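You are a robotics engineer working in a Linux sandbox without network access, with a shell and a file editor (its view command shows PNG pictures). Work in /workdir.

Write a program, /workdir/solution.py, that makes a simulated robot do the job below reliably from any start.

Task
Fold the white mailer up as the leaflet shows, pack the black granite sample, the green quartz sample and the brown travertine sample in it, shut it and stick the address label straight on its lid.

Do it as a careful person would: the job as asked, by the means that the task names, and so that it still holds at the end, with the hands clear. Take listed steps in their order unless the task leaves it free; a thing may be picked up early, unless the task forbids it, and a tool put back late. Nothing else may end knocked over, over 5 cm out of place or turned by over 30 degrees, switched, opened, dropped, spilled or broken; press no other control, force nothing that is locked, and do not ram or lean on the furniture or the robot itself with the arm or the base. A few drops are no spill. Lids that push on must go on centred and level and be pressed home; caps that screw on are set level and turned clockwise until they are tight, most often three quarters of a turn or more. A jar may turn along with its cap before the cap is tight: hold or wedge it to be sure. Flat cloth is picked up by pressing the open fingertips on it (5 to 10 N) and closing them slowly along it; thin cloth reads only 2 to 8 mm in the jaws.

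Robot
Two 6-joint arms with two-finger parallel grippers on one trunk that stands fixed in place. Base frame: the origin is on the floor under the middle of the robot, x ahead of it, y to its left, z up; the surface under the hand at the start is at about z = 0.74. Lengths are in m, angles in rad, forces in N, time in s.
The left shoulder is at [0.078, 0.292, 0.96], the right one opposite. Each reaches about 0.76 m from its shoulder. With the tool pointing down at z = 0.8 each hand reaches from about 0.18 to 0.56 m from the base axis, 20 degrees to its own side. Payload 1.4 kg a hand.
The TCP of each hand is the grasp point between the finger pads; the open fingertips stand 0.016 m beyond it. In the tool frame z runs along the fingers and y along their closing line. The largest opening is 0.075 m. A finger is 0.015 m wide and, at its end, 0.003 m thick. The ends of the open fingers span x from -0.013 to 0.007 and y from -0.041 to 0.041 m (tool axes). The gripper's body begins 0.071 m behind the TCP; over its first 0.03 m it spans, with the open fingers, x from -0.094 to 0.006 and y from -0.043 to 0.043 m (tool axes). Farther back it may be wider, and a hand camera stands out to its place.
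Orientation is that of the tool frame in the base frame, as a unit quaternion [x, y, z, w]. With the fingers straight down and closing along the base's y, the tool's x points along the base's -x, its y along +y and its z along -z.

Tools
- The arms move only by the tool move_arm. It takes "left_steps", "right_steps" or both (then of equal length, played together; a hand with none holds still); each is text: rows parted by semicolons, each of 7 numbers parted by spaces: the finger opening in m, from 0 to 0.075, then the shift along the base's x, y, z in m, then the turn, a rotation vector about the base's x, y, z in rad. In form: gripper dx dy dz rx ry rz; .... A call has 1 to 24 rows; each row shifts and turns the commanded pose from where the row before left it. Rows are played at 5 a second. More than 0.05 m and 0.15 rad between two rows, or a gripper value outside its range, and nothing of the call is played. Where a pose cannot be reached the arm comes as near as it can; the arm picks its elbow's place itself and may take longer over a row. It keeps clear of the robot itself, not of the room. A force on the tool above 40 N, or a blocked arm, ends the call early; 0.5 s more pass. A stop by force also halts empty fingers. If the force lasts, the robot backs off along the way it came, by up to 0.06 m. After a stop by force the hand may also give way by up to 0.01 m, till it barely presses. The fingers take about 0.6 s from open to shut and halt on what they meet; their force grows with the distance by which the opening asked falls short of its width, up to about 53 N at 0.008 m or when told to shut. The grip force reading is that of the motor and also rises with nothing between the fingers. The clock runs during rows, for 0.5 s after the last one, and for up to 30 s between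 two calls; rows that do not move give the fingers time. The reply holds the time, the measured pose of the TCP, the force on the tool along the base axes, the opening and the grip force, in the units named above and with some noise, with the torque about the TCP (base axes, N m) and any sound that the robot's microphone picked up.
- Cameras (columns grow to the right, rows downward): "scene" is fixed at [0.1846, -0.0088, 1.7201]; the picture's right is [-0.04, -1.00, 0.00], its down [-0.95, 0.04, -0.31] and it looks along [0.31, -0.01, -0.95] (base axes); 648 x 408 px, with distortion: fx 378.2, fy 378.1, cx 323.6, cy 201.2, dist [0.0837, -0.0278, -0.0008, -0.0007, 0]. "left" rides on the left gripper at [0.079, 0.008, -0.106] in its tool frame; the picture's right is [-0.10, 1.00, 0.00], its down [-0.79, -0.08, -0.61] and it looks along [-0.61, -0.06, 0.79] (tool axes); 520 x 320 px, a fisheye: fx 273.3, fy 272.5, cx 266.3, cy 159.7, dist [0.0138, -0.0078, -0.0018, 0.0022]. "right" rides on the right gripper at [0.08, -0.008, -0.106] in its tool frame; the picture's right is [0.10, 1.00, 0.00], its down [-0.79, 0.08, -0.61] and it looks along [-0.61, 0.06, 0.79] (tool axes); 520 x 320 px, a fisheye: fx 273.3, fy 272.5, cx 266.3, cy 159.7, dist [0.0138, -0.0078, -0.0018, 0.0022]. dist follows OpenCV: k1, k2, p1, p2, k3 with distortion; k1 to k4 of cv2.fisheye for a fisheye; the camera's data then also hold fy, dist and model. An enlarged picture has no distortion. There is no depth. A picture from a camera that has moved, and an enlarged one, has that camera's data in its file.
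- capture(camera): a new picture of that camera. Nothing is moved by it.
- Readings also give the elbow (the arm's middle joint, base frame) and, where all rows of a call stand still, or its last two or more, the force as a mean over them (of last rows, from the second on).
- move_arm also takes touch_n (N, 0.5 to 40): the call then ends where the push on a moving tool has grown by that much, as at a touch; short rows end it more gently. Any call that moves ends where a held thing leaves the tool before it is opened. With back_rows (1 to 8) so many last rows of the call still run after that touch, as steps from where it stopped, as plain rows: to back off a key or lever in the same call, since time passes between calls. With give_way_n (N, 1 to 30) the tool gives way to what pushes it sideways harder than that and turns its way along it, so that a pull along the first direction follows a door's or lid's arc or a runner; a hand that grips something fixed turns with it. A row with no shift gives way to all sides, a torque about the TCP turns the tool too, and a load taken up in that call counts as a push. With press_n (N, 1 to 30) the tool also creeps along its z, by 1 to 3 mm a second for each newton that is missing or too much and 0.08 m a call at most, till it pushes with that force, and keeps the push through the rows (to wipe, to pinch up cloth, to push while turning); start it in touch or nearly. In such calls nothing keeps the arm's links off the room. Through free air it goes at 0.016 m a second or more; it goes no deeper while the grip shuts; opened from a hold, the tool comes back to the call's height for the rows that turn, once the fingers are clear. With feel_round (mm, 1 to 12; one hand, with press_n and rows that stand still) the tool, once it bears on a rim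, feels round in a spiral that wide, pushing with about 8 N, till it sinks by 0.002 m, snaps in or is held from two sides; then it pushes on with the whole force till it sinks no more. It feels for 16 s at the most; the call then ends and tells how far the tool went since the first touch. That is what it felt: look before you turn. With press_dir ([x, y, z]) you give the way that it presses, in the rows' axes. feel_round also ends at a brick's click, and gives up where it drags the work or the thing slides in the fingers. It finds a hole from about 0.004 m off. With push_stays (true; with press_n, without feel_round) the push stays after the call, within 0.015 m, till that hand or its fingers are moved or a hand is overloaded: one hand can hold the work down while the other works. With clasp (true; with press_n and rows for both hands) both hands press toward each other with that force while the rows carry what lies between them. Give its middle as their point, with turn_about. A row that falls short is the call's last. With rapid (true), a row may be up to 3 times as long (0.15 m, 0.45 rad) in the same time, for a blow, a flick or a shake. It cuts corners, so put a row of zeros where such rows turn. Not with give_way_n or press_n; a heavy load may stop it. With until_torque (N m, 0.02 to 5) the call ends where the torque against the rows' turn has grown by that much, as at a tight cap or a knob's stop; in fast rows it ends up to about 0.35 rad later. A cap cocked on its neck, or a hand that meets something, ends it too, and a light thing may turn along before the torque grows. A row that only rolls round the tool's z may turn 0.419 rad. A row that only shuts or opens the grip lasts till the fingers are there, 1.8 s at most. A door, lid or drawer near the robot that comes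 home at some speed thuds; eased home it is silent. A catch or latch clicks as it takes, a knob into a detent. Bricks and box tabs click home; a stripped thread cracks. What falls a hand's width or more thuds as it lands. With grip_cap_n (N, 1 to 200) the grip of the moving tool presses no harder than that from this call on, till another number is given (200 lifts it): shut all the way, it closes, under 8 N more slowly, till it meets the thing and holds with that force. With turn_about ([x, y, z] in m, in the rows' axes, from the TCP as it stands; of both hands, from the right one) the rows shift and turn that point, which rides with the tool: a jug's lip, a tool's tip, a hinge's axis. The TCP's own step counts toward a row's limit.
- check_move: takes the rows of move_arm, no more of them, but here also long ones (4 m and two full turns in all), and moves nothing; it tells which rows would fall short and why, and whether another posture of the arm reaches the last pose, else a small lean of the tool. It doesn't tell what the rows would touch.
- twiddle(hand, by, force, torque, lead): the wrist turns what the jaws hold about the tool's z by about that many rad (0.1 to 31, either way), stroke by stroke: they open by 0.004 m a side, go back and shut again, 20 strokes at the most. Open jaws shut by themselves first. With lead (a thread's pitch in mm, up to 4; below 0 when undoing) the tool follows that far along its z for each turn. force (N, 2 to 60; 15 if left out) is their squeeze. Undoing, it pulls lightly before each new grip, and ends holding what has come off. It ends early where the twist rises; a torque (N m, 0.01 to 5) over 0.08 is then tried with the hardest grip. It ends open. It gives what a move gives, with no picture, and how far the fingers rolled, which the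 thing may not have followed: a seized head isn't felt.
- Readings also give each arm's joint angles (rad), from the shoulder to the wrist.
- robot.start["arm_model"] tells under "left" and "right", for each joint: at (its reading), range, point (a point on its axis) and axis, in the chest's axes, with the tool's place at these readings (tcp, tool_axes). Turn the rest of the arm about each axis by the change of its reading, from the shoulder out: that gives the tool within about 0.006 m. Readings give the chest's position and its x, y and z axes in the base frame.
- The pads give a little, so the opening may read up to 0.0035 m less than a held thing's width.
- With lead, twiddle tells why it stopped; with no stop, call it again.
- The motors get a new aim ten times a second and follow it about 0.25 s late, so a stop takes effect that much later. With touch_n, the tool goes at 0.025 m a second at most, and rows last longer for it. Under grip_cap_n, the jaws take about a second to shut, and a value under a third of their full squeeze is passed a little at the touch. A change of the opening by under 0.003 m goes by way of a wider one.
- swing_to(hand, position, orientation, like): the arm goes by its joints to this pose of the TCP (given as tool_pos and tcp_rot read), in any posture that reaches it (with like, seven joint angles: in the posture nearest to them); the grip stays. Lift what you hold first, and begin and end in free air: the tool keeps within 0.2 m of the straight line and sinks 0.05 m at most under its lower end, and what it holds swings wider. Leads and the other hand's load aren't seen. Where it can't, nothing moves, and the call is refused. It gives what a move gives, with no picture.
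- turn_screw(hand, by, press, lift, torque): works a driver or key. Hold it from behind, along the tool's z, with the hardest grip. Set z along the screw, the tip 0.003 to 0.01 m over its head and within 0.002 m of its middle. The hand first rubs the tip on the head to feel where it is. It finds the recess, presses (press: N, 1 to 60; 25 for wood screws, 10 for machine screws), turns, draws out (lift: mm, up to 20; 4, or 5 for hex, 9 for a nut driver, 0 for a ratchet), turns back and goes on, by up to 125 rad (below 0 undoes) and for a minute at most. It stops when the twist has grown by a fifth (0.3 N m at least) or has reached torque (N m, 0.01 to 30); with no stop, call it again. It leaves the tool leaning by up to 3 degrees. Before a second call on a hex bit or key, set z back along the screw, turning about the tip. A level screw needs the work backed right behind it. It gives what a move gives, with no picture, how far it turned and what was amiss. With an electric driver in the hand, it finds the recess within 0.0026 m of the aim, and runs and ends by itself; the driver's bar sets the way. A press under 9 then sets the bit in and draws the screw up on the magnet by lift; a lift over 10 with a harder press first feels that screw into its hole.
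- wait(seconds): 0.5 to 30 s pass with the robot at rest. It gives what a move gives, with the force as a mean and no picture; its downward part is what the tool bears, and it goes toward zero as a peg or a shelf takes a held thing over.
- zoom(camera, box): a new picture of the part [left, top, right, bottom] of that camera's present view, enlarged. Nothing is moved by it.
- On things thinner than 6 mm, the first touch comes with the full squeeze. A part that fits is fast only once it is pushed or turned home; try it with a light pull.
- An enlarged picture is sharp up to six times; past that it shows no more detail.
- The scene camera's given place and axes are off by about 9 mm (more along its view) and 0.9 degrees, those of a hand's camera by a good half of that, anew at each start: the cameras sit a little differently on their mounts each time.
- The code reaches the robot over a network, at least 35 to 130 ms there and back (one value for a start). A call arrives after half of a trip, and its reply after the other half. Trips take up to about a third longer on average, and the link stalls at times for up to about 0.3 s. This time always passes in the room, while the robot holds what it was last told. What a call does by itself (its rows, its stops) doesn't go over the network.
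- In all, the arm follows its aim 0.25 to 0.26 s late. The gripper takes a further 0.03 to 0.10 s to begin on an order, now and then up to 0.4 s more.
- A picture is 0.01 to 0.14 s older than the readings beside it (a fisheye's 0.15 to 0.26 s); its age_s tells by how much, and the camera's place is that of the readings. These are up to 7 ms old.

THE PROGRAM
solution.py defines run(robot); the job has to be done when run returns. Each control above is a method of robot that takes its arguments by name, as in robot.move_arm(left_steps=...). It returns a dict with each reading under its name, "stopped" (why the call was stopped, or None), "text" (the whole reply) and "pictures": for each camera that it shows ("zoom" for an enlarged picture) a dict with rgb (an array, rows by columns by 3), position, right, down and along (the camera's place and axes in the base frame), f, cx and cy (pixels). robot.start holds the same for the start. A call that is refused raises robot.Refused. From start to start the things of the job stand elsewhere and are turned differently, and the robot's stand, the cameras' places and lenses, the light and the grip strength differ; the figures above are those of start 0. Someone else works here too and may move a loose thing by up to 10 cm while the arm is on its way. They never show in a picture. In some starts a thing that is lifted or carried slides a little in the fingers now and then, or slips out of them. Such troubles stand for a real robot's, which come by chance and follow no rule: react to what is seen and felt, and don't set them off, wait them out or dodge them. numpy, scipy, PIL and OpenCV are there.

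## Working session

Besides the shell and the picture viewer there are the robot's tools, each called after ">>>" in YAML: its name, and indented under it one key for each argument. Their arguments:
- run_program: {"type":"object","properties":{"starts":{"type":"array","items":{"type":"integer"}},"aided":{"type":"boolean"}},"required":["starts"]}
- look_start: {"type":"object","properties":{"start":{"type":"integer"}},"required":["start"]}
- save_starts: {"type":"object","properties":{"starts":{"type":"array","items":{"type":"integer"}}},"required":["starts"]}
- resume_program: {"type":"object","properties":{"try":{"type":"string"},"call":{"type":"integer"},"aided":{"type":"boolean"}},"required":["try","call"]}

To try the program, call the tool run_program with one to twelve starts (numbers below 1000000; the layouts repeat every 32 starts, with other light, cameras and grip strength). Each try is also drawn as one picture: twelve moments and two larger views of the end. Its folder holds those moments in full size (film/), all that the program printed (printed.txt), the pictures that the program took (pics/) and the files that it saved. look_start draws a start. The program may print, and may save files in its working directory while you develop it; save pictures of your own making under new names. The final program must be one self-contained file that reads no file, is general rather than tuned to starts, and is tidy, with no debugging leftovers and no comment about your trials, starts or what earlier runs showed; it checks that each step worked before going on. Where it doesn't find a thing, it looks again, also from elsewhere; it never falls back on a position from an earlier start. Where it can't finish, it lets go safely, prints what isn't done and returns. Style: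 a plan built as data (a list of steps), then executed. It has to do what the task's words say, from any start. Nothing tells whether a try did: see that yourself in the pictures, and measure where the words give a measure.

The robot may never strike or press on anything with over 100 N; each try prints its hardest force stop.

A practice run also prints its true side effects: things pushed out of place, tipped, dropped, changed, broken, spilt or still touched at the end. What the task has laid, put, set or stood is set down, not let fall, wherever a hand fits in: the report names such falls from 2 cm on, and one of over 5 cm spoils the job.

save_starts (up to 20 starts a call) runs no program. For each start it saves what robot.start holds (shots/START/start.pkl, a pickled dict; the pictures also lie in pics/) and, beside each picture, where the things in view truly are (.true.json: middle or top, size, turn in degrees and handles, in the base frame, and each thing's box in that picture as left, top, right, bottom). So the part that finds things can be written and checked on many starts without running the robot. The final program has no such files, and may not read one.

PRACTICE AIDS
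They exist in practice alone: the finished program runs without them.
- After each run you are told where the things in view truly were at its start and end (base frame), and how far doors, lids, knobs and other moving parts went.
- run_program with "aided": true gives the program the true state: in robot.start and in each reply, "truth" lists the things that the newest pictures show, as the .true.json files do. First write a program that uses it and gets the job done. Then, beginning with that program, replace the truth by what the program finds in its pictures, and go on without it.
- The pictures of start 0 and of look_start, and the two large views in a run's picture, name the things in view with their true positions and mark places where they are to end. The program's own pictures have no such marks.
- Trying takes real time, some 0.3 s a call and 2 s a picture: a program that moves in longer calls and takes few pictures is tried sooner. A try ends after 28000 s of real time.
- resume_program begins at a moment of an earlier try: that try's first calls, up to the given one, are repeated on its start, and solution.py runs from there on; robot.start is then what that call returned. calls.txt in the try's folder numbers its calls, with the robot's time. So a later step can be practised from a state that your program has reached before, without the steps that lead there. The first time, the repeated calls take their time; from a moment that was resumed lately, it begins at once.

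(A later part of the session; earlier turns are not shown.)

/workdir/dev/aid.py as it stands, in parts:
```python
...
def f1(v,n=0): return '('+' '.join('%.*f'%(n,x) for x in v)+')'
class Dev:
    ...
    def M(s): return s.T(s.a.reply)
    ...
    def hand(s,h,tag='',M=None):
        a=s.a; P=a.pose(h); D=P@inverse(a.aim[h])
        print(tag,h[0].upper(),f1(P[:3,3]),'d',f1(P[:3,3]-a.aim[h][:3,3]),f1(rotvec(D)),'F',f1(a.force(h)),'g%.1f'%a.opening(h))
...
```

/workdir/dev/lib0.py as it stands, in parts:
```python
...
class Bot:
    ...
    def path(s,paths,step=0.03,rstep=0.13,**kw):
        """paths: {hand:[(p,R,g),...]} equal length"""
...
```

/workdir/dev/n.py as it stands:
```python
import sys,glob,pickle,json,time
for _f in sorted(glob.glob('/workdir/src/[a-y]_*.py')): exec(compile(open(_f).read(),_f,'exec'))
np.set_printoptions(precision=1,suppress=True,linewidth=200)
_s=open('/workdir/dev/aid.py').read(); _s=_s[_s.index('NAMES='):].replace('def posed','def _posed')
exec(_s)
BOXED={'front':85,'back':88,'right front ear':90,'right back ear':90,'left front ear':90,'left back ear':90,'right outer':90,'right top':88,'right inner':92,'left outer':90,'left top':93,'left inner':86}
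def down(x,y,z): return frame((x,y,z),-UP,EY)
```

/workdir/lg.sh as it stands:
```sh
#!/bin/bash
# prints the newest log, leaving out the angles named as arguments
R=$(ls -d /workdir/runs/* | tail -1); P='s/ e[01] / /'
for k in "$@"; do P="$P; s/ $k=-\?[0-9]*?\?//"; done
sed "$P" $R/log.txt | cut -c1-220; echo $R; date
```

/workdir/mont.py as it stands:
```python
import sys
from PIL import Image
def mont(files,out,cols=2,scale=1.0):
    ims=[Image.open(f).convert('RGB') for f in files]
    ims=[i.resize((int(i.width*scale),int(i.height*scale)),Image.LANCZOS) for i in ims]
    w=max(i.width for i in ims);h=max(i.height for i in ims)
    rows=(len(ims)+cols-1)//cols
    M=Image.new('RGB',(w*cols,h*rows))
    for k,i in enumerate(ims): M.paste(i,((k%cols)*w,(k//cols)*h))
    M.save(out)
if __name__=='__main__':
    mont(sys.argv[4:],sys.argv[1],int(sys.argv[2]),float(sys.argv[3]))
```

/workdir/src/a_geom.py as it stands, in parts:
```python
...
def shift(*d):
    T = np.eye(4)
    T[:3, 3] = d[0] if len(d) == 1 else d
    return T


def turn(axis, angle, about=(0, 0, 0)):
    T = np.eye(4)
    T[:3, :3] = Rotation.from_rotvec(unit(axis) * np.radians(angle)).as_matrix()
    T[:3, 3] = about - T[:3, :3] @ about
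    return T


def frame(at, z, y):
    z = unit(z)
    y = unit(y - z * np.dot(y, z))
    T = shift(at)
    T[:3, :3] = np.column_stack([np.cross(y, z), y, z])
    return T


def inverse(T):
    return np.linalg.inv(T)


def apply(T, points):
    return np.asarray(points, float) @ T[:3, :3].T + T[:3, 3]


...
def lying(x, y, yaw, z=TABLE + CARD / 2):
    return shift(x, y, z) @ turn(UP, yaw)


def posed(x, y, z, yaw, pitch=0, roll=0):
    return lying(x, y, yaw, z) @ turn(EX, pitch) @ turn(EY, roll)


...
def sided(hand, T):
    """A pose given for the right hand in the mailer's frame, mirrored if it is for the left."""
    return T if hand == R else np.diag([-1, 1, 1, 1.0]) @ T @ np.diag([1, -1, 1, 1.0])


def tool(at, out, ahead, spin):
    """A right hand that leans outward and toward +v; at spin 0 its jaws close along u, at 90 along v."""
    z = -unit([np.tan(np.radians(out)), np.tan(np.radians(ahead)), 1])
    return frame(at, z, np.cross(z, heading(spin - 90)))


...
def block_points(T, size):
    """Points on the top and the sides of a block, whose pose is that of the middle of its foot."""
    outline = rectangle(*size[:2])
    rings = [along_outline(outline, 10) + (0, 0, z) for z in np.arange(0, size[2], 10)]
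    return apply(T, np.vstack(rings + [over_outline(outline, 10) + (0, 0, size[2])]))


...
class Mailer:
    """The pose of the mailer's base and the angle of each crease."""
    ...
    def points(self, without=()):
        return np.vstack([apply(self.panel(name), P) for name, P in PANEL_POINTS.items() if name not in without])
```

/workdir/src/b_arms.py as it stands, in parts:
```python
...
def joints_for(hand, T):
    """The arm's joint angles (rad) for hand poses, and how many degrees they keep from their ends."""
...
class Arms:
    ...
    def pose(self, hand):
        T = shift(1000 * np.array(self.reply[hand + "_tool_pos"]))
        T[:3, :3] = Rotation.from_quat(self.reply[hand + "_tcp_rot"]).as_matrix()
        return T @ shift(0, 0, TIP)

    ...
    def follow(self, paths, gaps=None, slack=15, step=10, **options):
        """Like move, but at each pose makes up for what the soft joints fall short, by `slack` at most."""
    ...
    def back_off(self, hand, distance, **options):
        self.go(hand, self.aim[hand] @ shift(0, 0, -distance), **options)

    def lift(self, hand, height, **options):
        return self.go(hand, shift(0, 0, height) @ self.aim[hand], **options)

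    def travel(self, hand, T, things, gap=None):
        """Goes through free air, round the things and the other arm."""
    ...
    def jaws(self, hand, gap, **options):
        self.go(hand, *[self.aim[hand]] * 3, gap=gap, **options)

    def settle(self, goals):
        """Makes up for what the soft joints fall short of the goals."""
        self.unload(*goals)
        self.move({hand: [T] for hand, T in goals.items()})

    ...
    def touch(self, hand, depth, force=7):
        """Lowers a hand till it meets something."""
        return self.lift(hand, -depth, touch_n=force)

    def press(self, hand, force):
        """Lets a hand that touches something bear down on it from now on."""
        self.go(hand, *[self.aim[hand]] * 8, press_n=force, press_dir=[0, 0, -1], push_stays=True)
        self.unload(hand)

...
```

>>> resume_program:
  try: "079_start12"
  call: 361
  aided: true

```text
start 12: the program ran to its end; ended at 676 s after 5 calls; force stops 0; side effects: none; picture: runs/080_start12/film.png
truly, at the start (base frame, m): white mailer middle [0.388, -0.075, 0.741], turned -77.0 degrees; black granite sample middle [0.343, 0.238, 0.748], turned 100.0 degrees; white mailer inside top [0.392, -0.074, 0.743], turned -77.0 degrees; green quartz sample middle [0.49, 0.26, 0.748], turned -29.0 degrees; brown travertine sample middle [0.6, 0.201, 0.748], turned 55.0 degrees; address label middle [0.621, -0.328, 0.8], turned -96.0 degrees; white mailer front wall middle [0.299, -0.095, 0.741], turned to -0.0 degrees (shut 90.0, open 0.0); white mailer left inner wall middle [0.342, 0.122, 0.741], turned to 0.0 degrees (shut 90.0, open 0.0); white mailer left wall top middle [0.351, 0.083, 0.741], turned to 0.0 degrees (shut 90.0, open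 0.0); white mailer right front ear middle [0.323, -0.197, 0.741], turned to -0.0 degrees (shut 90.0, open 0.0); white mailer left front ear middle [0.277, 0.006, 0.741], turned to -0.0 degrees (shut 90.0, open 0.0); white mailer left outer wall middle [0.361, 0.043, 0.741], turned to -0.0 degrees (shut 90.0, open 0.0); white mailer right outer wall middle [0.415, -0.193, 0.741], turned to -0.0 degrees (shut 90.0, open 0.0); white mailer left back ear middle [0.452, 0.047, 0.741], turned to 0.0 degrees (shut 90.0, open 0.0); white mailer back wall middle [0.477, -0.054, 0.741], turned to -0.0 degrees (shut 90.0, open 0.0); white mailer right wall top middle [0.424, -0.233, 0.741], turned to 0.0 degrees (shut 90.0, open 0.0)
truly, at the end (base frame, m): white mailer middle [0.431, -0.061, 0.741], turned -102.0 degrees; white mailer inside top [0.435, -0.062, 0.743], turned -102.0 degrees; address label middle [0.621, -0.328, 0.8], turned -96.0 degrees; label feeder middle [0.656, -0.332, 0.77], turned -96.0 degrees; white mailer right outer wall middle [0.414, -0.143, 0.779], turned to 89.6 degrees (shut 90.0, open 0.0); white mailer right wall top middle [0.415, -0.14, 0.817], turned to 88.1 degrees (shut 90.0, open 0.0); white mailer right lid wing middle [0.422, -0.133, 0.786], turned to 89.2 degrees (shut 90.0, open 0.0); white mailer right front ear middle [0.382, -0.133, 0.78], turned to 89.4 degrees (shut 90.0, open 0.0); white mailer back wall middle [0.485, -0.073, 0.779], turned to 88.2 degrees (shut 90.0, open 0.0); white mailer lid middle [0.435, -0.062, 0.814], turned to 94.3 degrees (shut 90.0, open 0.0); white mailer tuck flap middle [0.382, -0.051, 0.778], turned to 85.0 degrees (shut 90.0, open 0.0); white mailer front wall middle [0.375, -0.049, 0.778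], turned to 85.0 degrees (shut 90.0, open 0.0); white mailer left lid wing middle [0.452, 0.008, 0.786], turned to 89.2 degrees (shut 90.0, open 0.0); white mailer left inner wall middle [0.447, 0.014, 0.779], turned to 86.6 degrees (shut 90.0, open 0.0); white mailer left wall top middle [0.448, 0.017, 0.816], turned to 92.8 degrees (shut 90.0, open 0.0); white mailer left outer wall middle [0.448, 0.021, 0.779], turned to 89.6 degrees (shut 90.0, open 0.0)
truly, parts that move: white mailer front wall turns from 90 (shut) to 0 (open) degrees: -0 at the start, -0 to 85.1 on the way, 85 at the end; white mailer left inner wall turns from 90 (shut) to 0 (open) degrees: 0 at the start, 0 to 86.6 on the way, 86.6 at the end; white mailer left wall top turns from 90 (shut) to 0 (open) degrees: 0 at the start, 0 to 92.9 on the way, 92.8 at the end; white mailer right front ear turns from 90 (shut) to 0 (open) degrees: -0 at the start, -0 to 89.4 on the way, 89.4 at the end; white mailer left front ear turns from 90 (shut) to 0 (open) degrees: -0 at the start, -0 to 89.5 on the way, 89.5 at the end; white mailer left outer wall turns from 90 (shut) to 0 (open) degrees: -0 at the start, -0 to 89.6 on the way, 89.6 at the end; white mailer right outer wall turns from 90 (shut) to 0 (open) degrees: -0 at the start, -0 to 89.6 on the way, 89.6 at the end; white mailer left back ear turns from 90 (shut) to 0 (open) degrees: 0 at the start, 0 to 0 on the way, 0 at the end
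```

```bash
cd /workdir; ./lg.sh; ls runs/080_start12/pics; python mont.py pics/m.png 2 1.3 runs/080_start12/pics/*_{right,zoom}*.png
```

```text
49.34394418609328
2.9115395539418643
-19.485813157489318
the right hand cannot take a pose
/workdir/runs/080_start12
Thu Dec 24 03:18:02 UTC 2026
427_scene.json
427_scene.png
429_right.json
429_right.png
431_right.json
431_right.png
432_zoom.json
432_zoom.png
```

View /workdir/pics/m.png

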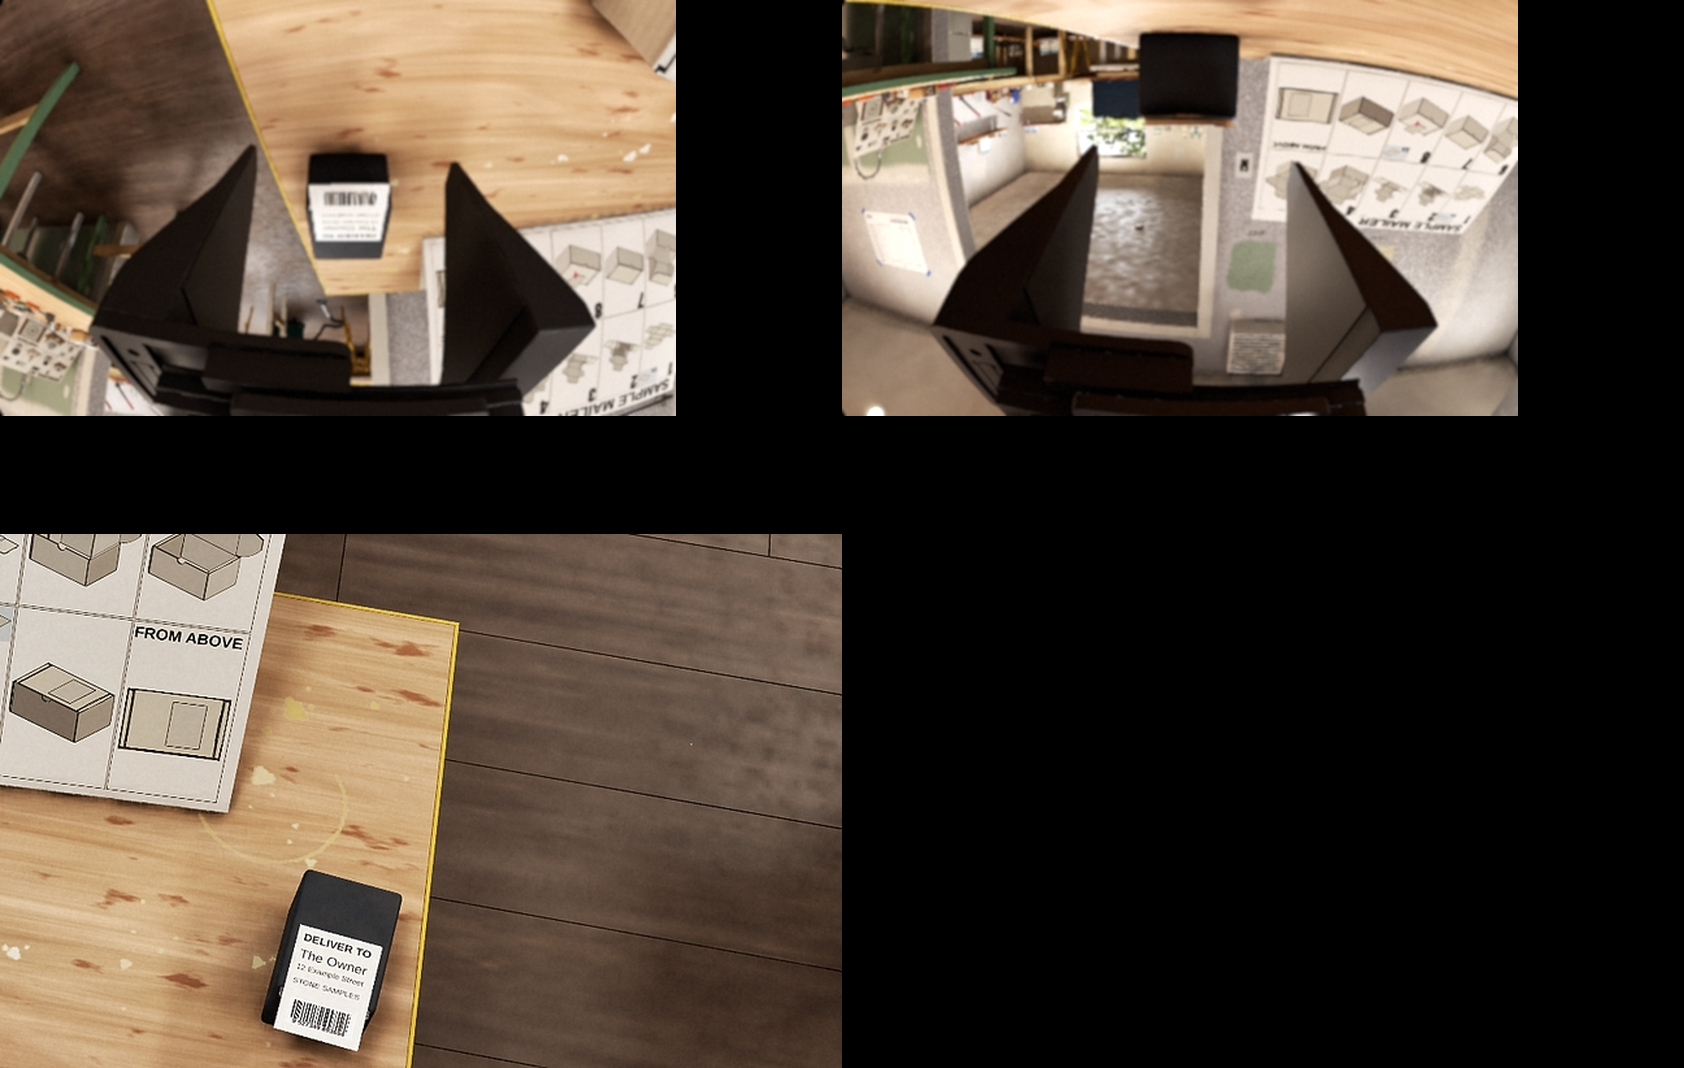

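```bash
cd /workdir; ls pics | head -50; grep -l -i leaflet -r runs/*/printed.txt | head
```

```text
m.png
```

```bash
cd /workdir; cat > dev/s081.py <<'E'
import sys; sys.path.insert(0,'/workdir/dev')
from n import *
def lab(D,tag):
    D.M(); t=D.T.things['address label']; f=D.T.things.get('label feeder'); seen='address label' in [x['name'] for x in D.a.reply.get('truth',[])]
    c=1000*np.array(t['centre']); print('   ',tag,seen,f1(c),'box',f1(apply(inverse(D.T.M.pose),c)),'hand',f1(apply(inverse(D.a.pose(R)),c)),t['yaw'],t.get('tilt'),t['foot_top_z'],f and f1(1000*np.array(f['centre'])))
def PIN(B,v,h,p,flip): return B@frame((0,v,h),(0,np.cos(np.radians(p)),-np.sin(np.radians(p))),flip*UP)
def pick(D,B,things,p=38):
    a=D.a; flip=max((1,-1),key=lambda f:joints_for(R,PIN(B,-28,0,p,f))[1]); T=PIN(B,-28,0,p,flip); print(flip,joints_for(R,T)[1])
    U=T@shift(0,0,-45); a.travel(R,U,things,30); a.settle({R:U}); D.r.capture(camera='right'); a.follow({R:[T]},slack=8); D.hand(R); lab(D,'around'); a.jaws(R,0,grip_cap_n=200); D.hand(R,'grip'); lab(D,'grip')
    D.r.zoom(camera='scene',box=[410,140,500,220])
    for v,h in ((-26,12),(-18,30),(-8,50),(0,70),(0,100)):
        a.go(R,PIN(B,v,h,p+7,flip),step=6); D.hand(R); lab(D,str((v,h)))
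    D.r.capture(camera='right'); D.r.capture(camera='scene')
    return flip
E
cat > solution.py <<'E'
import sys; sys.path.insert(0,'/workdir/dev')
from s081 import *
@guarded
def run(D):
    a=D.a; D.T.M=M=Mailer(posed(431,-61,741.5,-102),{**BOXED,'lid':94,'flap':85,'left wing':89,'right wing':89}); a.gap[L]=0; a.gap[R]=0
    B=lying(621,-328,-96,800); things=np.vstack([M.points(),block_points(B@shift(0,36,-60),(68,101,62))])
    flip=pick(D,B,things)
    T=PIN(M.pose,-28,170,45,flip); a.travel(R,T,things); lab(D,'over box')
    a.travel(L,M.pose@frame((-170,20,130),(1,0,-1.3),EY)@turn(UP,0),things,75) if joints_for(L,M.pose@frame((-170,20,130),(1,0,-1.3),EY))[1]>0 else a.travel(L,M.pose@frame((-170,20,130),(1,0,-1.3),-EY),things,75)
    D.r.capture(camera='left'); D.r.capture(camera='right'); D.r.capture(camera='scene')
E
```

```text
(no output)
```

>>> resume_program:
  try: "079_start12"
  call: 361
  aided: true

```text
start 12: the program ran to its end; ended at 679 s after 5 calls; force stops 1, the hardest at 49 N; side effects: sample label is still touched; picture: runs/081_start12/film.png
truly, at the start (base frame, m): white mailer middle [0.388, -0.075, 0.741], turned -77.0 degrees; black granite sample middle [0.343, 0.238, 0.748], turned 100.0 degrees; white mailer inside top [0.392, -0.074, 0.743], turned -77.0 degrees; green quartz sample middle [0.49, 0.26, 0.748], turned -29.0 degrees; brown travertine sample middle [0.6, 0.201, 0.748], turned 55.0 degrees; address label middle [0.621, -0.328, 0.8], turned -96.0 degrees; white mailer front wall middle [0.299, -0.095, 0.741], turned to -0.0 degrees (shut 90.0, open 0.0); white mailer left inner wall middle [0.342, 0.122, 0.741], turned to 0.0 degrees (shut 90.0, open 0.0); white mailer left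 wall top middle [0.351, 0.083, 0.741], turned to 0.0 degrees (shut 90.0, open 0.0); white mailer right front ear middle [0.323, -0.197, 0.741], turned to -0.0 degrees (shut 90.0, open 0.0); white mailer left front ear middle [0.277, 0.006, 0.741], turned to -0.0 degrees (shut 90.0, open 0.0); white mailer left outer wall middle [0.361, 0.043, 0.741], turned to -0.0 degrees (shut 90.0, open 0.0); white mailer right outer wall middle [0.415, -0.193, 0.741], turned to -0.0 degrees (shut 90.0, open 0.0); white mailer left back ear middle [0.452, 0.047, 0.741], turned to 0.0 degrees (shut 90.0, open 0.0); white mailer back wall middle [0.477, -0.054, 0.741], turned to -0.0 degrees (shut 90.0, open 0.0); white mailer right wall top middle [0.424, -0.233, 0.741], turned to 0.0 degrees (shut 90.0, open 0.0)
truly, at the end (base frame, m): white mailer middle [0.431, -0.061, 0.741], turned -102.0 degrees; address label middle [0.631, -0.345, 0.806], turned -133.0 degrees; label feeder middle [0.657, -0.332, 0.77], turned -96.0 degrees; white mailer right back ear middle [0.445, -0.146, 0.778], turned to 89.5 degrees (shut 90.0, open 0.0); white mailer right outer wall middle [0.414, -0.143, 0.779], turned to 89.6 degrees (shut 90.0, open 0.0); white mailer right wall top middle [0.415, -0.14, 0.817], turned to 88.1 degrees (shut 90.0, open 0.0); white mailer right lid wing middle [0.422, -0.133, 0.786], turned to 89.2 degrees (shut 90.0, open 0.0); white mailer right inner wall middle [0.415, -0.136, 0.78], turned to 91.3 degrees (shut 90.0, open 0.0); white mailer back wall middle [0.485, -0.073, 0.779], turned to 88.2 degrees (shut 90.0, open 0.0); white mailer lid middle [0.435, -0.062, 0.814], turned to 94.3 degrees (shut 90.0, open 0.0); white mailer tuck flap middle [0.382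, -0.051, 0.778], turned to 85.0 degrees (shut 90.0, open 0.0); white mailer front wall middle [0.375, -0.049, 0.778], turned to 85.0 degrees (shut 90.0, open 0.0); white mailer left wall top middle [0.448, 0.017, 0.816], turned to 92.8 degrees (shut 90.0, open 0.0); white mailer left front ear middle [0.415, 0.024, 0.78], turned to 89.5 degrees (shut 90.0, open 0.0); white mailer left lid wing middle [0.452, 0.008, 0.786], turned to 89.2 degrees (shut 90.0, open 0.0); white mailer left outer wall middle [0.448, 0.021, 0.779], turned to 89.6 degrees (shut 90.0, open 0.0)
truly, parts that move: white mailer front wall turns from 90 (shut) to 0 (open) degrees: -0 at the start, -0 to 85 on the way, 85 at the end; white mailer left inner wall turns from 90 (shut) to 0 (open) degrees: 0 at the start, 0 to 86.6 on the way, 86.6 at the end; white mailer left wall top turns from 90 (shut) to 0 (open) degrees: 0 at the start, 0 to 92.8 on the way, 92.8 at the end; white mailer right front ear turns from 90 (shut) to 0 (open) degrees: -0 at the start, -0 to 89.4 on the way, 89.4 at the end; white mailer left front ear turns from 90 (shut) to 0 (open) degrees: -0 at the start, -0 to 89.5 on the way, 89.5 at the end; white mailer left outer wall turns from 90 (shut) to 0 (open) degrees: -0 at the start, -0 to 89.6 on the way, 89.6 at the end; white mailer right outer wall turns from 90 (shut) to 0 (open) degrees: -0 at the start, -0 to 89.6 on the way, 89.6 at the end; white mailer left back ear turns from 90 (shut) to 0 (open) degrees: 0 at the start, 0 to 0 on the way, 0 at the end
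```

```bash
cd /workdir; ./lg.sh; python mont.py pics/m.png 3 1 $(ls runs/081_start12/pics/*.png | tail -7)
```

```text
-1 34.74752200118243
 R (593 -325 800) d (-0 0 0) (-0 0 0) F (-2 1 1) g30.0
    around True (621 -328 800) box (222 241 58) hand (-0 -17 22) -96.0 0 [0.8, 0.801] (656 -332 770)
TROUBLE stopped in row 1 (right hand): the force on the tool passed its limit at 49 N (the readings are from after the stop); the commanded pose is now the measured one
left_joint angles: [0.0, 0.047, 0.0, 1.831, 1.26, 1.573, -0.003]
right_joint angles: [0.087, 0.695, 0.0, 2.054, -0.538, 1.733, -1.477]
 L (301 300 951) d (0 -0 0) (-0 -0 -0) F (-1 0 -1) g0.0
 R (598 -326 809) d (0 0 0) (-0 0 -0) F (1 0 -1) g0.0
   end t=679 (431 -61 742) (-102 0 0) back=88 flap=85 front=85 LBE=90? LFE=90 LI=87? LO=90 LT=93 LW=89 lid=94 RBE=90? RFE=89 RI=91 RO=90 RT=88 RW=89
  File "solution.py", line 7, in run
    flip=pick(D,B,things)
  File "/workdir/dev/s081.py", line 9, in pick
    U=T@shift(0,0,-45); a.travel(R,U,things,30); a.settle({R:U}); D.r.capture(camera='right'); a.follow({R:[T]},slack=8); D.hand(R); lab(D,'around'); a.jaws(R,0,grip_cap_n=200); D.hand(R,'grip'); lab(D,'grip')
                                                                                                                                                      ~~~~~~^^^^^^^^^^^^^^^^^^^^

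/workdir/runs/081_start12
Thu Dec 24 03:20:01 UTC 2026
```

View /workdir/pics/m.png

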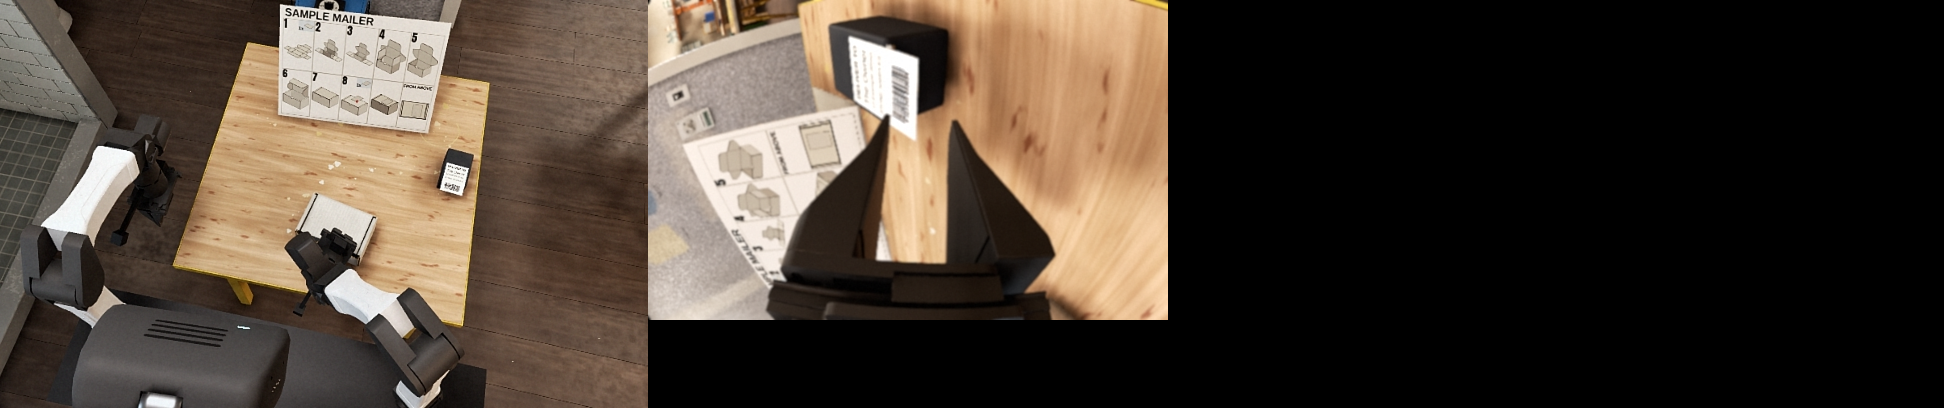

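```bash
cd /workdir; ls runs/081_start12/film | tail -4; tail -6 runs/081_start12/calls.txt; python - <<'E'
from PIL import Image
im=Image.open('/workdir/runs/081_start12/film.png'); print(im.size); w,h=im.size
im.crop((0,int(h*0.52),w,h)).save('/workdir/pics/m.png')
E
```

```text
08_670s.png
09_679s.png
10_679s.png
11_679s.png
361 669.9 s capture
362 675.4 s move_arm
363 676.1 s move_arm
364 676.3 s capture
365 677.9 s move_arm
366 678.8 s move_arm
(1280, 1000)
```

View /workdir/pics/m.png

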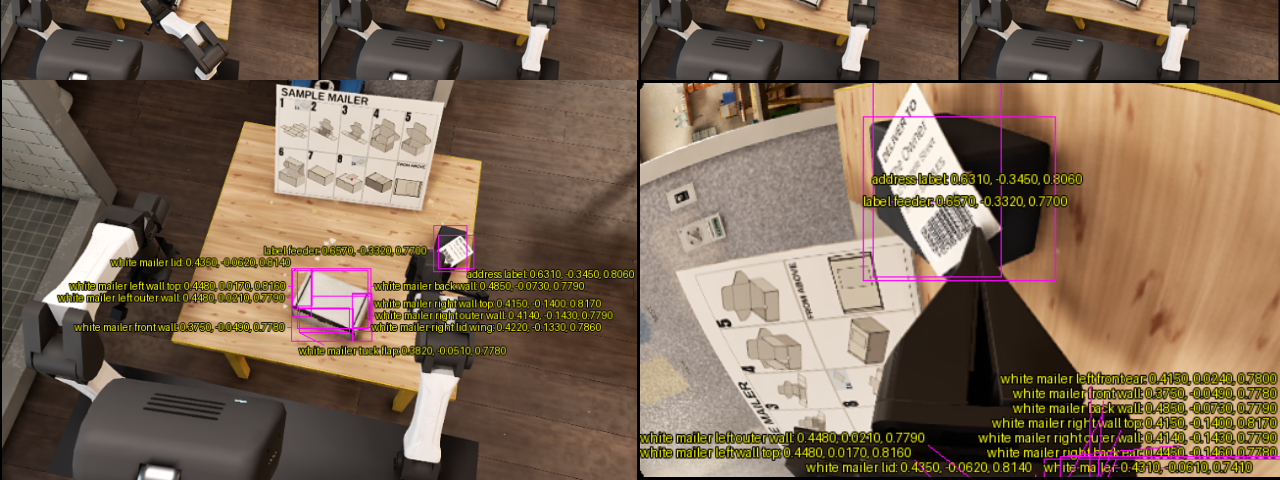

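```bash
cd /workdir; python - <<'E'
import re
s=open('/workdir/dev/s081.py').read()
s=s.replace("p=38):","p=15):").replace("T=PIN(B,-28,0,p,flip)","T=PIN(B,-27,3,p,flip)").replace("a.jaws(R,0,grip_cap_n=200);","a.jaws(R,10); lab(D,'10'); a.go(R,PIN(B,-27,7,p,flip),step=3); lab(D,'raised'); a.jaws(R,0,grip_cap_n=200);").replace("p+7","p").replace("((-26,12),(-18,30),(-8,50),(0,70),(0,100))","((-27,14),(-26,22),(-24,32),(-20,50),(-20,80))")
open('/workdir/dev/s081.py','w').write(s)
E
sed -i 's/PIN(M.pose,-28,170,45,flip)/PIN(M.pose,-28,170,25,flip)/' solution.py
```

```text
(no output)
```

>>> resume_program:
  try: "079_start12"
  call: 361
  aided: true

```text
start 12: the program ran to its end; ended at 697 s after 20 calls; force stops 0; side effects: sample label is still touched; picture: runs/082_start12/film.png
truly, at the start (base frame, m): white mailer middle [0.388, -0.075, 0.741], turned -77.0 degrees; black granite sample middle [0.343, 0.238, 0.748], turned 100.0 degrees; white mailer inside top [0.392, -0.074, 0.743], turned -77.0 degrees; green quartz sample middle [0.49, 0.26, 0.748], turned -29.0 degrees; brown travertine sample middle [0.6, 0.201, 0.748], turned 55.0 degrees; address label middle [0.621, -0.328, 0.8], turned -96.0 degrees; white mailer front wall middle [0.299, -0.095, 0.741], turned to -0.0 degrees (shut 90.0, open 0.0); white mailer left inner wall middle [0.342, 0.122, 0.741], turned to 0.0 degrees (shut 90.0, open 0.0); white mailer left wall top middle [0.351, 0.083, 0.741], turned to 0.0 degrees (shut 90.0, open 0.0); white mailer right front ear middle [0.323, -0.197, 0.741], turned to -0.0 degrees (shut 90.0, open 0.0); white mailer left front ear middle [0.277, 0.006, 0.741], turned to -0.0 degrees (shut 90.0, open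 0.0); white mailer left outer wall middle [0.361, 0.043, 0.741], turned to -0.0 degrees (shut 90.0, open 0.0); white mailer right outer wall middle [0.415, -0.193, 0.741], turned to -0.0 degrees (shut 90.0, open 0.0); white mailer left back ear middle [0.452, 0.047, 0.741], turned to 0.0 degrees (shut 90.0, open 0.0); white mailer back wall middle [0.477, -0.054, 0.741], turned to -0.0 degrees (shut 90.0, open 0.0); white mailer right wall top middle [0.424, -0.233, 0.741], turned to 0.0 degrees (shut 90.0, open 0.0)
truly, at the end (base frame, m): white mailer middle [0.431, -0.061, 0.741], turned -102.0 degrees; address label middle [0.425, -0.065, 0.889], turned -104.0 degrees; white mailer lid middle [0.435, -0.062, 0.814], turned to 94.3 degrees (shut 90.0, open 0.0); white mailer right wall top middle [0.415, -0.14, 0.817], turned to 88.1 degrees (shut 90.0, open 0.0); white mailer left wall top middle [0.448, 0.017, 0.816], turned to 92.8 degrees (shut 90.0, open 0.0); white mailer tuck flap middle [0.382, -0.051, 0.778], turned to 85.0 degrees (shut 90.0, open 0.0); white mailer front wall middle [0.375, -0.049, 0.778], turned to 85.0 degrees (shut 90.0, open 0.0); white mailer left outer wall middle [0.448, 0.021, 0.779], turned to 89.6 degrees (shut 90.0, open 0.0); white mailer right lid wing middle [0.422, -0.133, 0.786], turned to 89.2 degrees (shut 90.0, open 0.0); white mailer right front ear middle [0.382, -0.133, 0.78], turned to 89.4 degrees (shut 90.0, open 0.0); white mailer left inner wall middle [0.447, 0.014, 0.779], turned to 86.6 degrees (shut 90.0, open 0.0); white mailer right inner wall middle [0.415, -0.136, 0.78], turned to 91.3 degrees (shut 90.0, open 0.0); white mailer left front ear middle [0.415, 0.024, 0.78], turned to 89.5 degrees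 (shut 90.0, open 0.0); white mailer right outer wall middle [0.414, -0.143, 0.779], turned to 89.6 degrees (shut 90.0, open 0.0); white mailer back wall middle [0.485, -0.073, 0.779], turned to 88.2 degrees (shut 90.0, open 0.0); mailer leaflet middle [0.858, -0.034, 0.873], turned -86.0 degrees
truly, parts that move: white mailer front wall turns from 90 (shut) to 0 (open) degrees: -0 at the start, -0 to 85 on the way, 85 at the end; white mailer left inner wall turns from 90 (shut) to 0 (open) degrees: 0 at the start, 0 to 86.6 on the way, 86.6 at the end; white mailer left wall top turns from 90 (shut) to 0 (open) degrees: 0 at the start, 0 to 92.8 on the way, 92.8 at the end; white mailer right front ear turns from 90 (shut) to 0 (open) degrees: -0 at the start, -0 to 89.4 on the way, 89.4 at the end; white mailer left front ear turns from 90 (shut) to 0 (open) degrees: -0 at the start, -0 to 89.5 on the way, 89.5 at the end; white mailer left outer wall turns from 90 (shut) to 0 (open) degrees: -0 at the start, -0 to 89.6 on the way, 89.6 at the end; white mailer right outer wall turns from 90 (shut) to 0 (open) degrees: -0 at the start, -0 to 89.6 on the way, 89.6 at the end; white mailer left back ear turns from 90 (shut) to 0 (open) degrees: 0 at the start, 0 to 0 on the way, 0 at the end
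```

```bash
cd /workdir; ./lg.sh; python mont.py pics/m.png 3 1 $(ls runs/082_start12/pics/*.png | tail -6)
```

```text
-1 13.35208002460243
 R (593 -324 804) d (0 -0 0) (0 -0 0) F (-1 1 2) g30.0
    around True (621 -328 800) box (222 241 58) hand (1 -3 28) -96.0 0 [0.8, 0.801] (656 -332 770)
    10 True (621 -328 799) box (222 241 58) hand (1 -0 27) -96.0 0 [0.797, 0.801] (656 -332 770)
    raised True (621 -328 799) box (222 241 58) hand (-0 -0 27) -96.0 0 [0.796, 0.801] (656 -332 770)
grip R (597 -325 814) d (3 0 7) (-1 -1 -0) F (-1 1 0) g0.3
    grip True (624 -330 805) box (223 244 64) hand (2 2 28) -98.0 3 [0.8, 0.81] (656 -332 770)
 R (596 -325 815) d (1 0 1) (-0 -0 -0) F (2 0 -3) g0.3
    (-27, 14) True (622 -330 805) box (224 242 64) hand (2 3 28) -98.0 3 [0.8, 0.81] (656 -332 770)
 R (596 -326 821) d (1 -0 -1) (-0 0 -0) F (0 0 -2) g0.3
    (-26, 22) True (622 -330 809) box (224 242 68) hand (1 5 29) -98.0 10 [0.8, 0.817] (656 -332 770)
 R (598 -326 830) d (0 -1 -2) (-0 0 -0) F (1 0 -1) g0.3
    (-24, 32) True (623 -330 813) box (224 243 72) hand (1 10 29) -98.0 18 [0.8, 0.826] (656 -332 770)
 R (601 -327 847) d (-0 -1 -3) (-0 0 -0) F (1 0 -1) g0.3
    (-20, 50) True (625 -330 827) box (223 245 86) hand (0 13 29) -98.0 23 [0.811, 0.843] (656 -332 770)
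 R (602 -327 879) d (1 -1 -1) (-0 0 -0) F (2 -0 -2) g0.3
    (-20, 80) True (626 -330 858) box (223 246 116) hand (1 14 29) -98.0 23 [0.842, 0.874] (656 -332 770)
    over box True (425 -65 889) box (5 -5 148) hand (6 9 31) -104.0 32 [0.867, 0.91] (656 -332 770)
/workdir/runs/082_start12
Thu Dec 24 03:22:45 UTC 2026
```

View /workdir/pics/m.png

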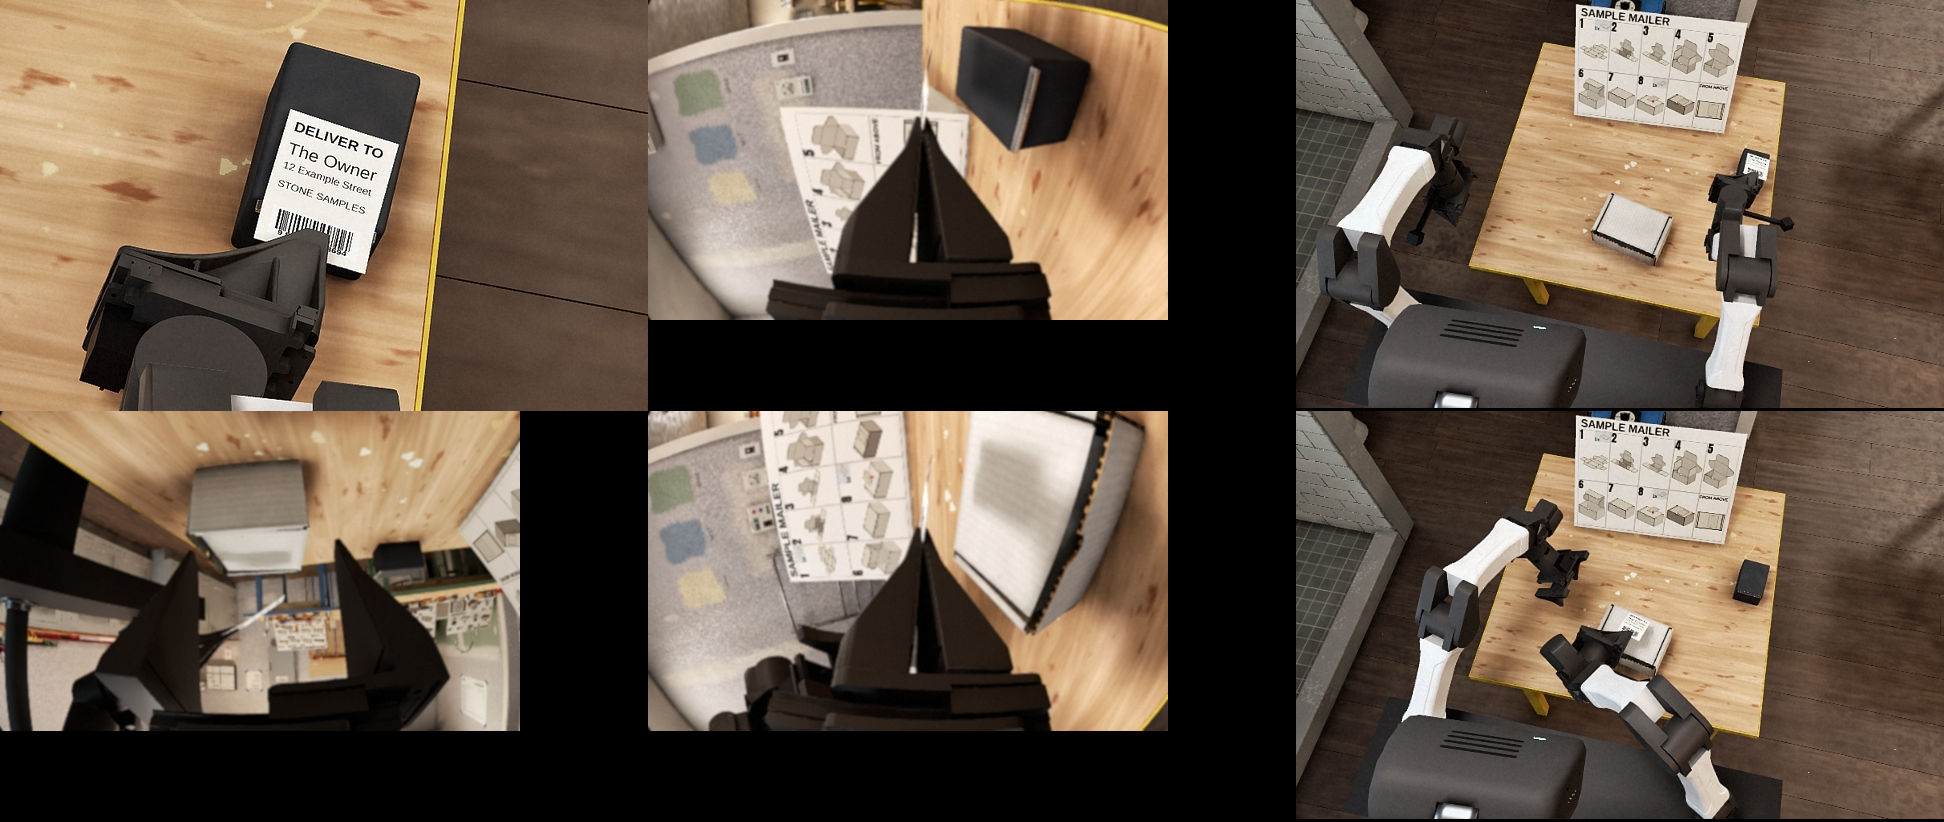

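```bash
cd /workdir; cat > dev/s083.py <<'E'
import sys; sys.path.insert(0,'/workdir/dev')
from s081 import *
def place(D,flip=-1,u=12):
    a=D.a; M=D.M(); B=M.pose@shift(u,0,73)
    T=PIN(B,-31,55,22,flip); a.go(R,T); a.settle({R:T}); lab(D,'over')
    for h in (40,30,20,12):
        a.follow({R:[PIN(B,-30,h,22,flip)]},slack=6); lab(D,str(h)); D.hand(R)
    things=M.points(); D.r.capture(camera='right')
    def P(v,h,g=0): return B@sided(L,tool((0,v,h),25,0,90))
    a.travel(L,P(24,30),things,30); a.settle({L:P(24,15)}); a.touch(L,35); D.hand(L,'touch'); print(f1((inverse(B)@a.pose(L))[:3,3])); a.press(L,8); lab(D,'held'); D.r.capture(camera='right')
    a.jaws(R,10); lab(D,'open'); a.go(R,shift(B[:3,1]*-10)@a.aim[R],step=3); lab(D,'-10'); D.hand(R); a.go(R,shift(B[:3,1]*-25)@a.aim[R],step=3); lab(D,'-35'); D.hand(R); D.r.capture(camera='right'); a.back_off(R,50)
    for v in (8,-8,-22):
        a.lift(L,12); a.settle({L:P(v,12)}); a.touch(L,30); a.press(L,8); lab(D,'dab %d'%v)
    a.lift(L,60); lab(D,'done'); D.box(); D.r.capture(camera='right')
E
cat > solution.py <<'E'
import sys; sys.path.insert(0,'/workdir/dev')
from s083 import *
@guarded
def run(D):
    a=D.a; D.T.M=M=Mailer(posed(431,-61,741.5,-102),{**BOXED,'lid':94,'flap':85,'left wing':89,'right wing':89}); a.gap[L]=75; a.gap[R]=0
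    place(D); a.travel(L,down(300,300,950),M.points()); a.travel(R,down(300,-300,950),M.points()); D.r.zoom(camera='scene',box=[280,170,400,280]); D.r.zoom(camera='scene',box=[390,85,445,135])
E
```

```text
(no output)
```

>>> resume_program:
  try: "082_start12"
  call: 381
  aided: true

```text
start 12: the program ran to its end; ended at 741 s after 35 calls; force stops 0; side effects: none; picture: runs/083_start12/film.png
truly, at the start (base frame, m): white mailer middle [0.388, -0.075, 0.741], turned -77.0 degrees; black granite sample middle [0.343, 0.238, 0.748], turned 100.0 degrees; white mailer inside top [0.392, -0.074, 0.743], turned -77.0 degrees; green quartz sample middle [0.49, 0.26, 0.748], turned -29.0 degrees; brown travertine sample middle [0.6, 0.201, 0.748], turned 55.0 degrees; address label middle [0.621, -0.328, 0.8], turned -96.0 degrees; white mailer front wall middle [0.299, -0.095, 0.741], turned to -0.0 degrees (shut 90.0, open 0.0); white mailer left inner wall middle [0.342, 0.122, 0.741], turned to 0.0 degrees (shut 90.0, open 0.0); white mailer left wall top middle [0.351, 0.083, 0.741], turned to 0.0 degrees (shut 90.0, open 0.0); white mailer right front ear middle [0.323, -0.197, 0.741], turned to -0.0 degrees (shut 90.0, open 0.0); white mailer left front ear middle [0.277, 0.006, 0.741], turned to -0.0 degrees (shut 90.0, open 0.0); white mailer left outer wall middle [0.361, 0.043, 0.741], turned to -0.0 degrees (shut 90.0, open 0.0); white mailer right outer wall middle [0.415, -0.193, 0.741], turned to -0.0 degrees (shut 90.0, open 0.0); white mailer left back ear middle [0.452, 0.047, 0.741], turned to 0.0 degrees (shut 90.0, open 0.0); white mailer back wall middle [0.477, -0.054, 0.741], turned to -0.0 degrees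 (shut 90.0, open 0.0); white mailer right wall top middle [0.424, -0.233, 0.741], turned to 0.0 degrees (shut 90.0, open 0.0)
truly, at the end (base frame, m): address label middle [0.425, -0.079, 0.816], turned -104.0 degrees; white mailer right wall top middle [0.415, -0.14, 0.817], turned to 88.1 degrees (shut 90.0, open 0.0); white mailer right front ear middle [0.382, -0.133, 0.78], turned to 89.4 degrees (shut 90.0, open 0.0); white mailer right outer wall middle [0.414, -0.143, 0.779], turned to 89.6 degrees (shut 90.0, open 0.0); white mailer right inner wall middle [0.416, -0.137, 0.78], turned to 91.4 degrees (shut 90.0, open 0.0); white mailer right lid wing middle [0.422, -0.134, 0.786], turned to 89.1 degrees (shut 90.0, open 0.0); white mailer lid middle [0.435, -0.062, 0.814], turned to 94.3 degrees (shut 90.0, open 0.0); white mailer front wall middle [0.374, -0.05, 0.778], turned to 84.2 degrees (shut 90.0, open 0.0); white mailer tuck flap middle [0.382, -0.052, 0.778], turned to 85.0 degrees (shut 90.0, open 0.0); white mailer back wall middle [0.485, -0.073, 0.779], turned to 88.2 degrees (shut 90.0, open 0.0); white mailer left wall top middle [0.447, 0.017, 0.816], turned to 92.7 degrees (shut 90.0, open 0.0); white mailer left front ear middle [0.414, 0.024, 0.78], turned to 89.4 degrees (shut 90.0, open 0.0); white mailer left outer wall middle [0.447, 0.02, 0.779], turned to 89.6 degrees (shut 90.0, open 0.0); white mailer left inner wall middle [0.446, 0.013, 0.779], turned to 86.7 degrees (shut 90.0, open 0.0); white mailer left lid wing middle [0.451, 0.008, 0.786], turned to 89.2 degrees (shut 90.0, open 0.0); label feeder middle [0.656, -0.332, 0.77], turned -96.0 degrees
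truly, parts that move: white mailer front wall turns from 90 (shut) to 0 (open) degrees: -0 at the start, -0 to 85 on the way, 84.2 at the end; white mailer left inner wall turns from 90 (shut) to 0 (open) degrees: 0 at the start, 0 to 86.7 on the way, 86.7 at the end; white mailer left wall top turns from 90 (shut) to 0 (open) degrees: 0 at the start, 0 to 92.8 on the way, 92.7 at the end; white mailer right front ear turns from 90 (shut) to 0 (open) degrees: -0 at the start, -0 to 89.4 on the way, 89.4 at the end; white mailer left front ear turns from 90 (shut) to 0 (open) degrees: -0 at the start, -0 to 89.5 on the way, 89.4 at the end; white mailer left outer wall turns from 90 (shut) to 0 (open) degrees: -0 at the start, -0 to 89.6 on the way, 89.6 at the end; white mailer right outer wall turns from 90 (shut) to 0 (open) degrees: -0 at the start, -0 to 89.6 on the way, 89.6 at the end; white mailer left back ear turns from 90 (shut) to 0 (open) degrees: 0 at the start, 0 to 0 on the way, 0 at the end
```

```bash
cd /workdir; ./lg.sh; python mont.py pics/m.png 3 1 $(ls runs/083_start12/pics/*.png | tail -6)
```

```text
    over True (423 -78 848) box (18 -4 106) hand (6 9 32) -105.0 28 [0.829, 0.868] None
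    40 True (423 -78 836) box (18 -4 94) hand (6 8 31) -105.0 28 [0.817, 0.854] None
 R (399 -67 855) d (0 0 0) (0 -0 -0) F (-1 0 2) g0.3
    30 True (426 -78 831) box (18 -1 90) hand (5 3 31) -104.0 18 [0.817, 0.844] None
 R (400 -67 845) d (0 0 0) (0 -0 0) F (-1 0 1) g0.3
    20 True (426 -79 825) box (19 -1 84) hand (6 -2 31) -104.0 9 [0.816, 0.834] None
 R (399 -67 834) d (0 0 0) (0 0 0) F (-0 -0 2) g0.3
    12 True (426 -79 821) box (19 -1 80) hand (6 -5 29) -104.0 4 [0.815, 0.827] None
 R (399 -67 828) d (0 0 0) (0 0 0) F (-0 0 1) g0.3
touch L (451 -77 824) d (0 0 0) (0 -0 0) F (-2 3 0) g30.0
(-0 23 9)
    held True (426 -79 821) box (19 -1 80) hand (6 -4 29) -104.0 3 [0.815, 0.827] None
    open True (425 -79 820) box (18 -3 78) hand (6 -0 29) -104.0 3 [0.815, 0.825] None
    -10 True (425 -79 818) box (18 -3 76) hand (6 -2 39) -104.0 2 [0.816, 0.821] None
 R (390 -66 830) d (1 -1 2) (-1 -1 -0) F (1 1 -1) g10.3
    -35 True (425 -79 816) box (18 -3 74) hand (5 -7 63) -104.0 3 [0.814, 0.818] None
 R (366 -61 832) d (2 -1 4) (-1 -1 -0) F (1 1 -0) g10.3
    dab 8 True (425 -79 816) box (18 -3 74) hand (6 -14 113) -104.0 3 [0.814, 0.818] None
    dab -8 True (425 -79 816) box (18 -3 74) hand (6 -14 113) -104.0 3 [0.814, 0.818] None
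    dab -22 True (425 -79 816) box (18 -2 74) hand (6 -14 113) -104.0 3 [0.814, 0.818] None
    done True (425 -79 816) box (18 -2 74) hand (6 -14 113) -104.0 3 [0.814, 0.818] None
    t=732 (431 -62 742) (-102 0 0) back=88 flap=85 front=84 LBE=90? LFE=89 LI=87 LO=90 LT=93 LW=89 lid=94 RBE=90? RFE=89 RI=91 RO=90 RT=88 RW=89
/workdir/runs/083_start12
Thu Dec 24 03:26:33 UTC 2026
```

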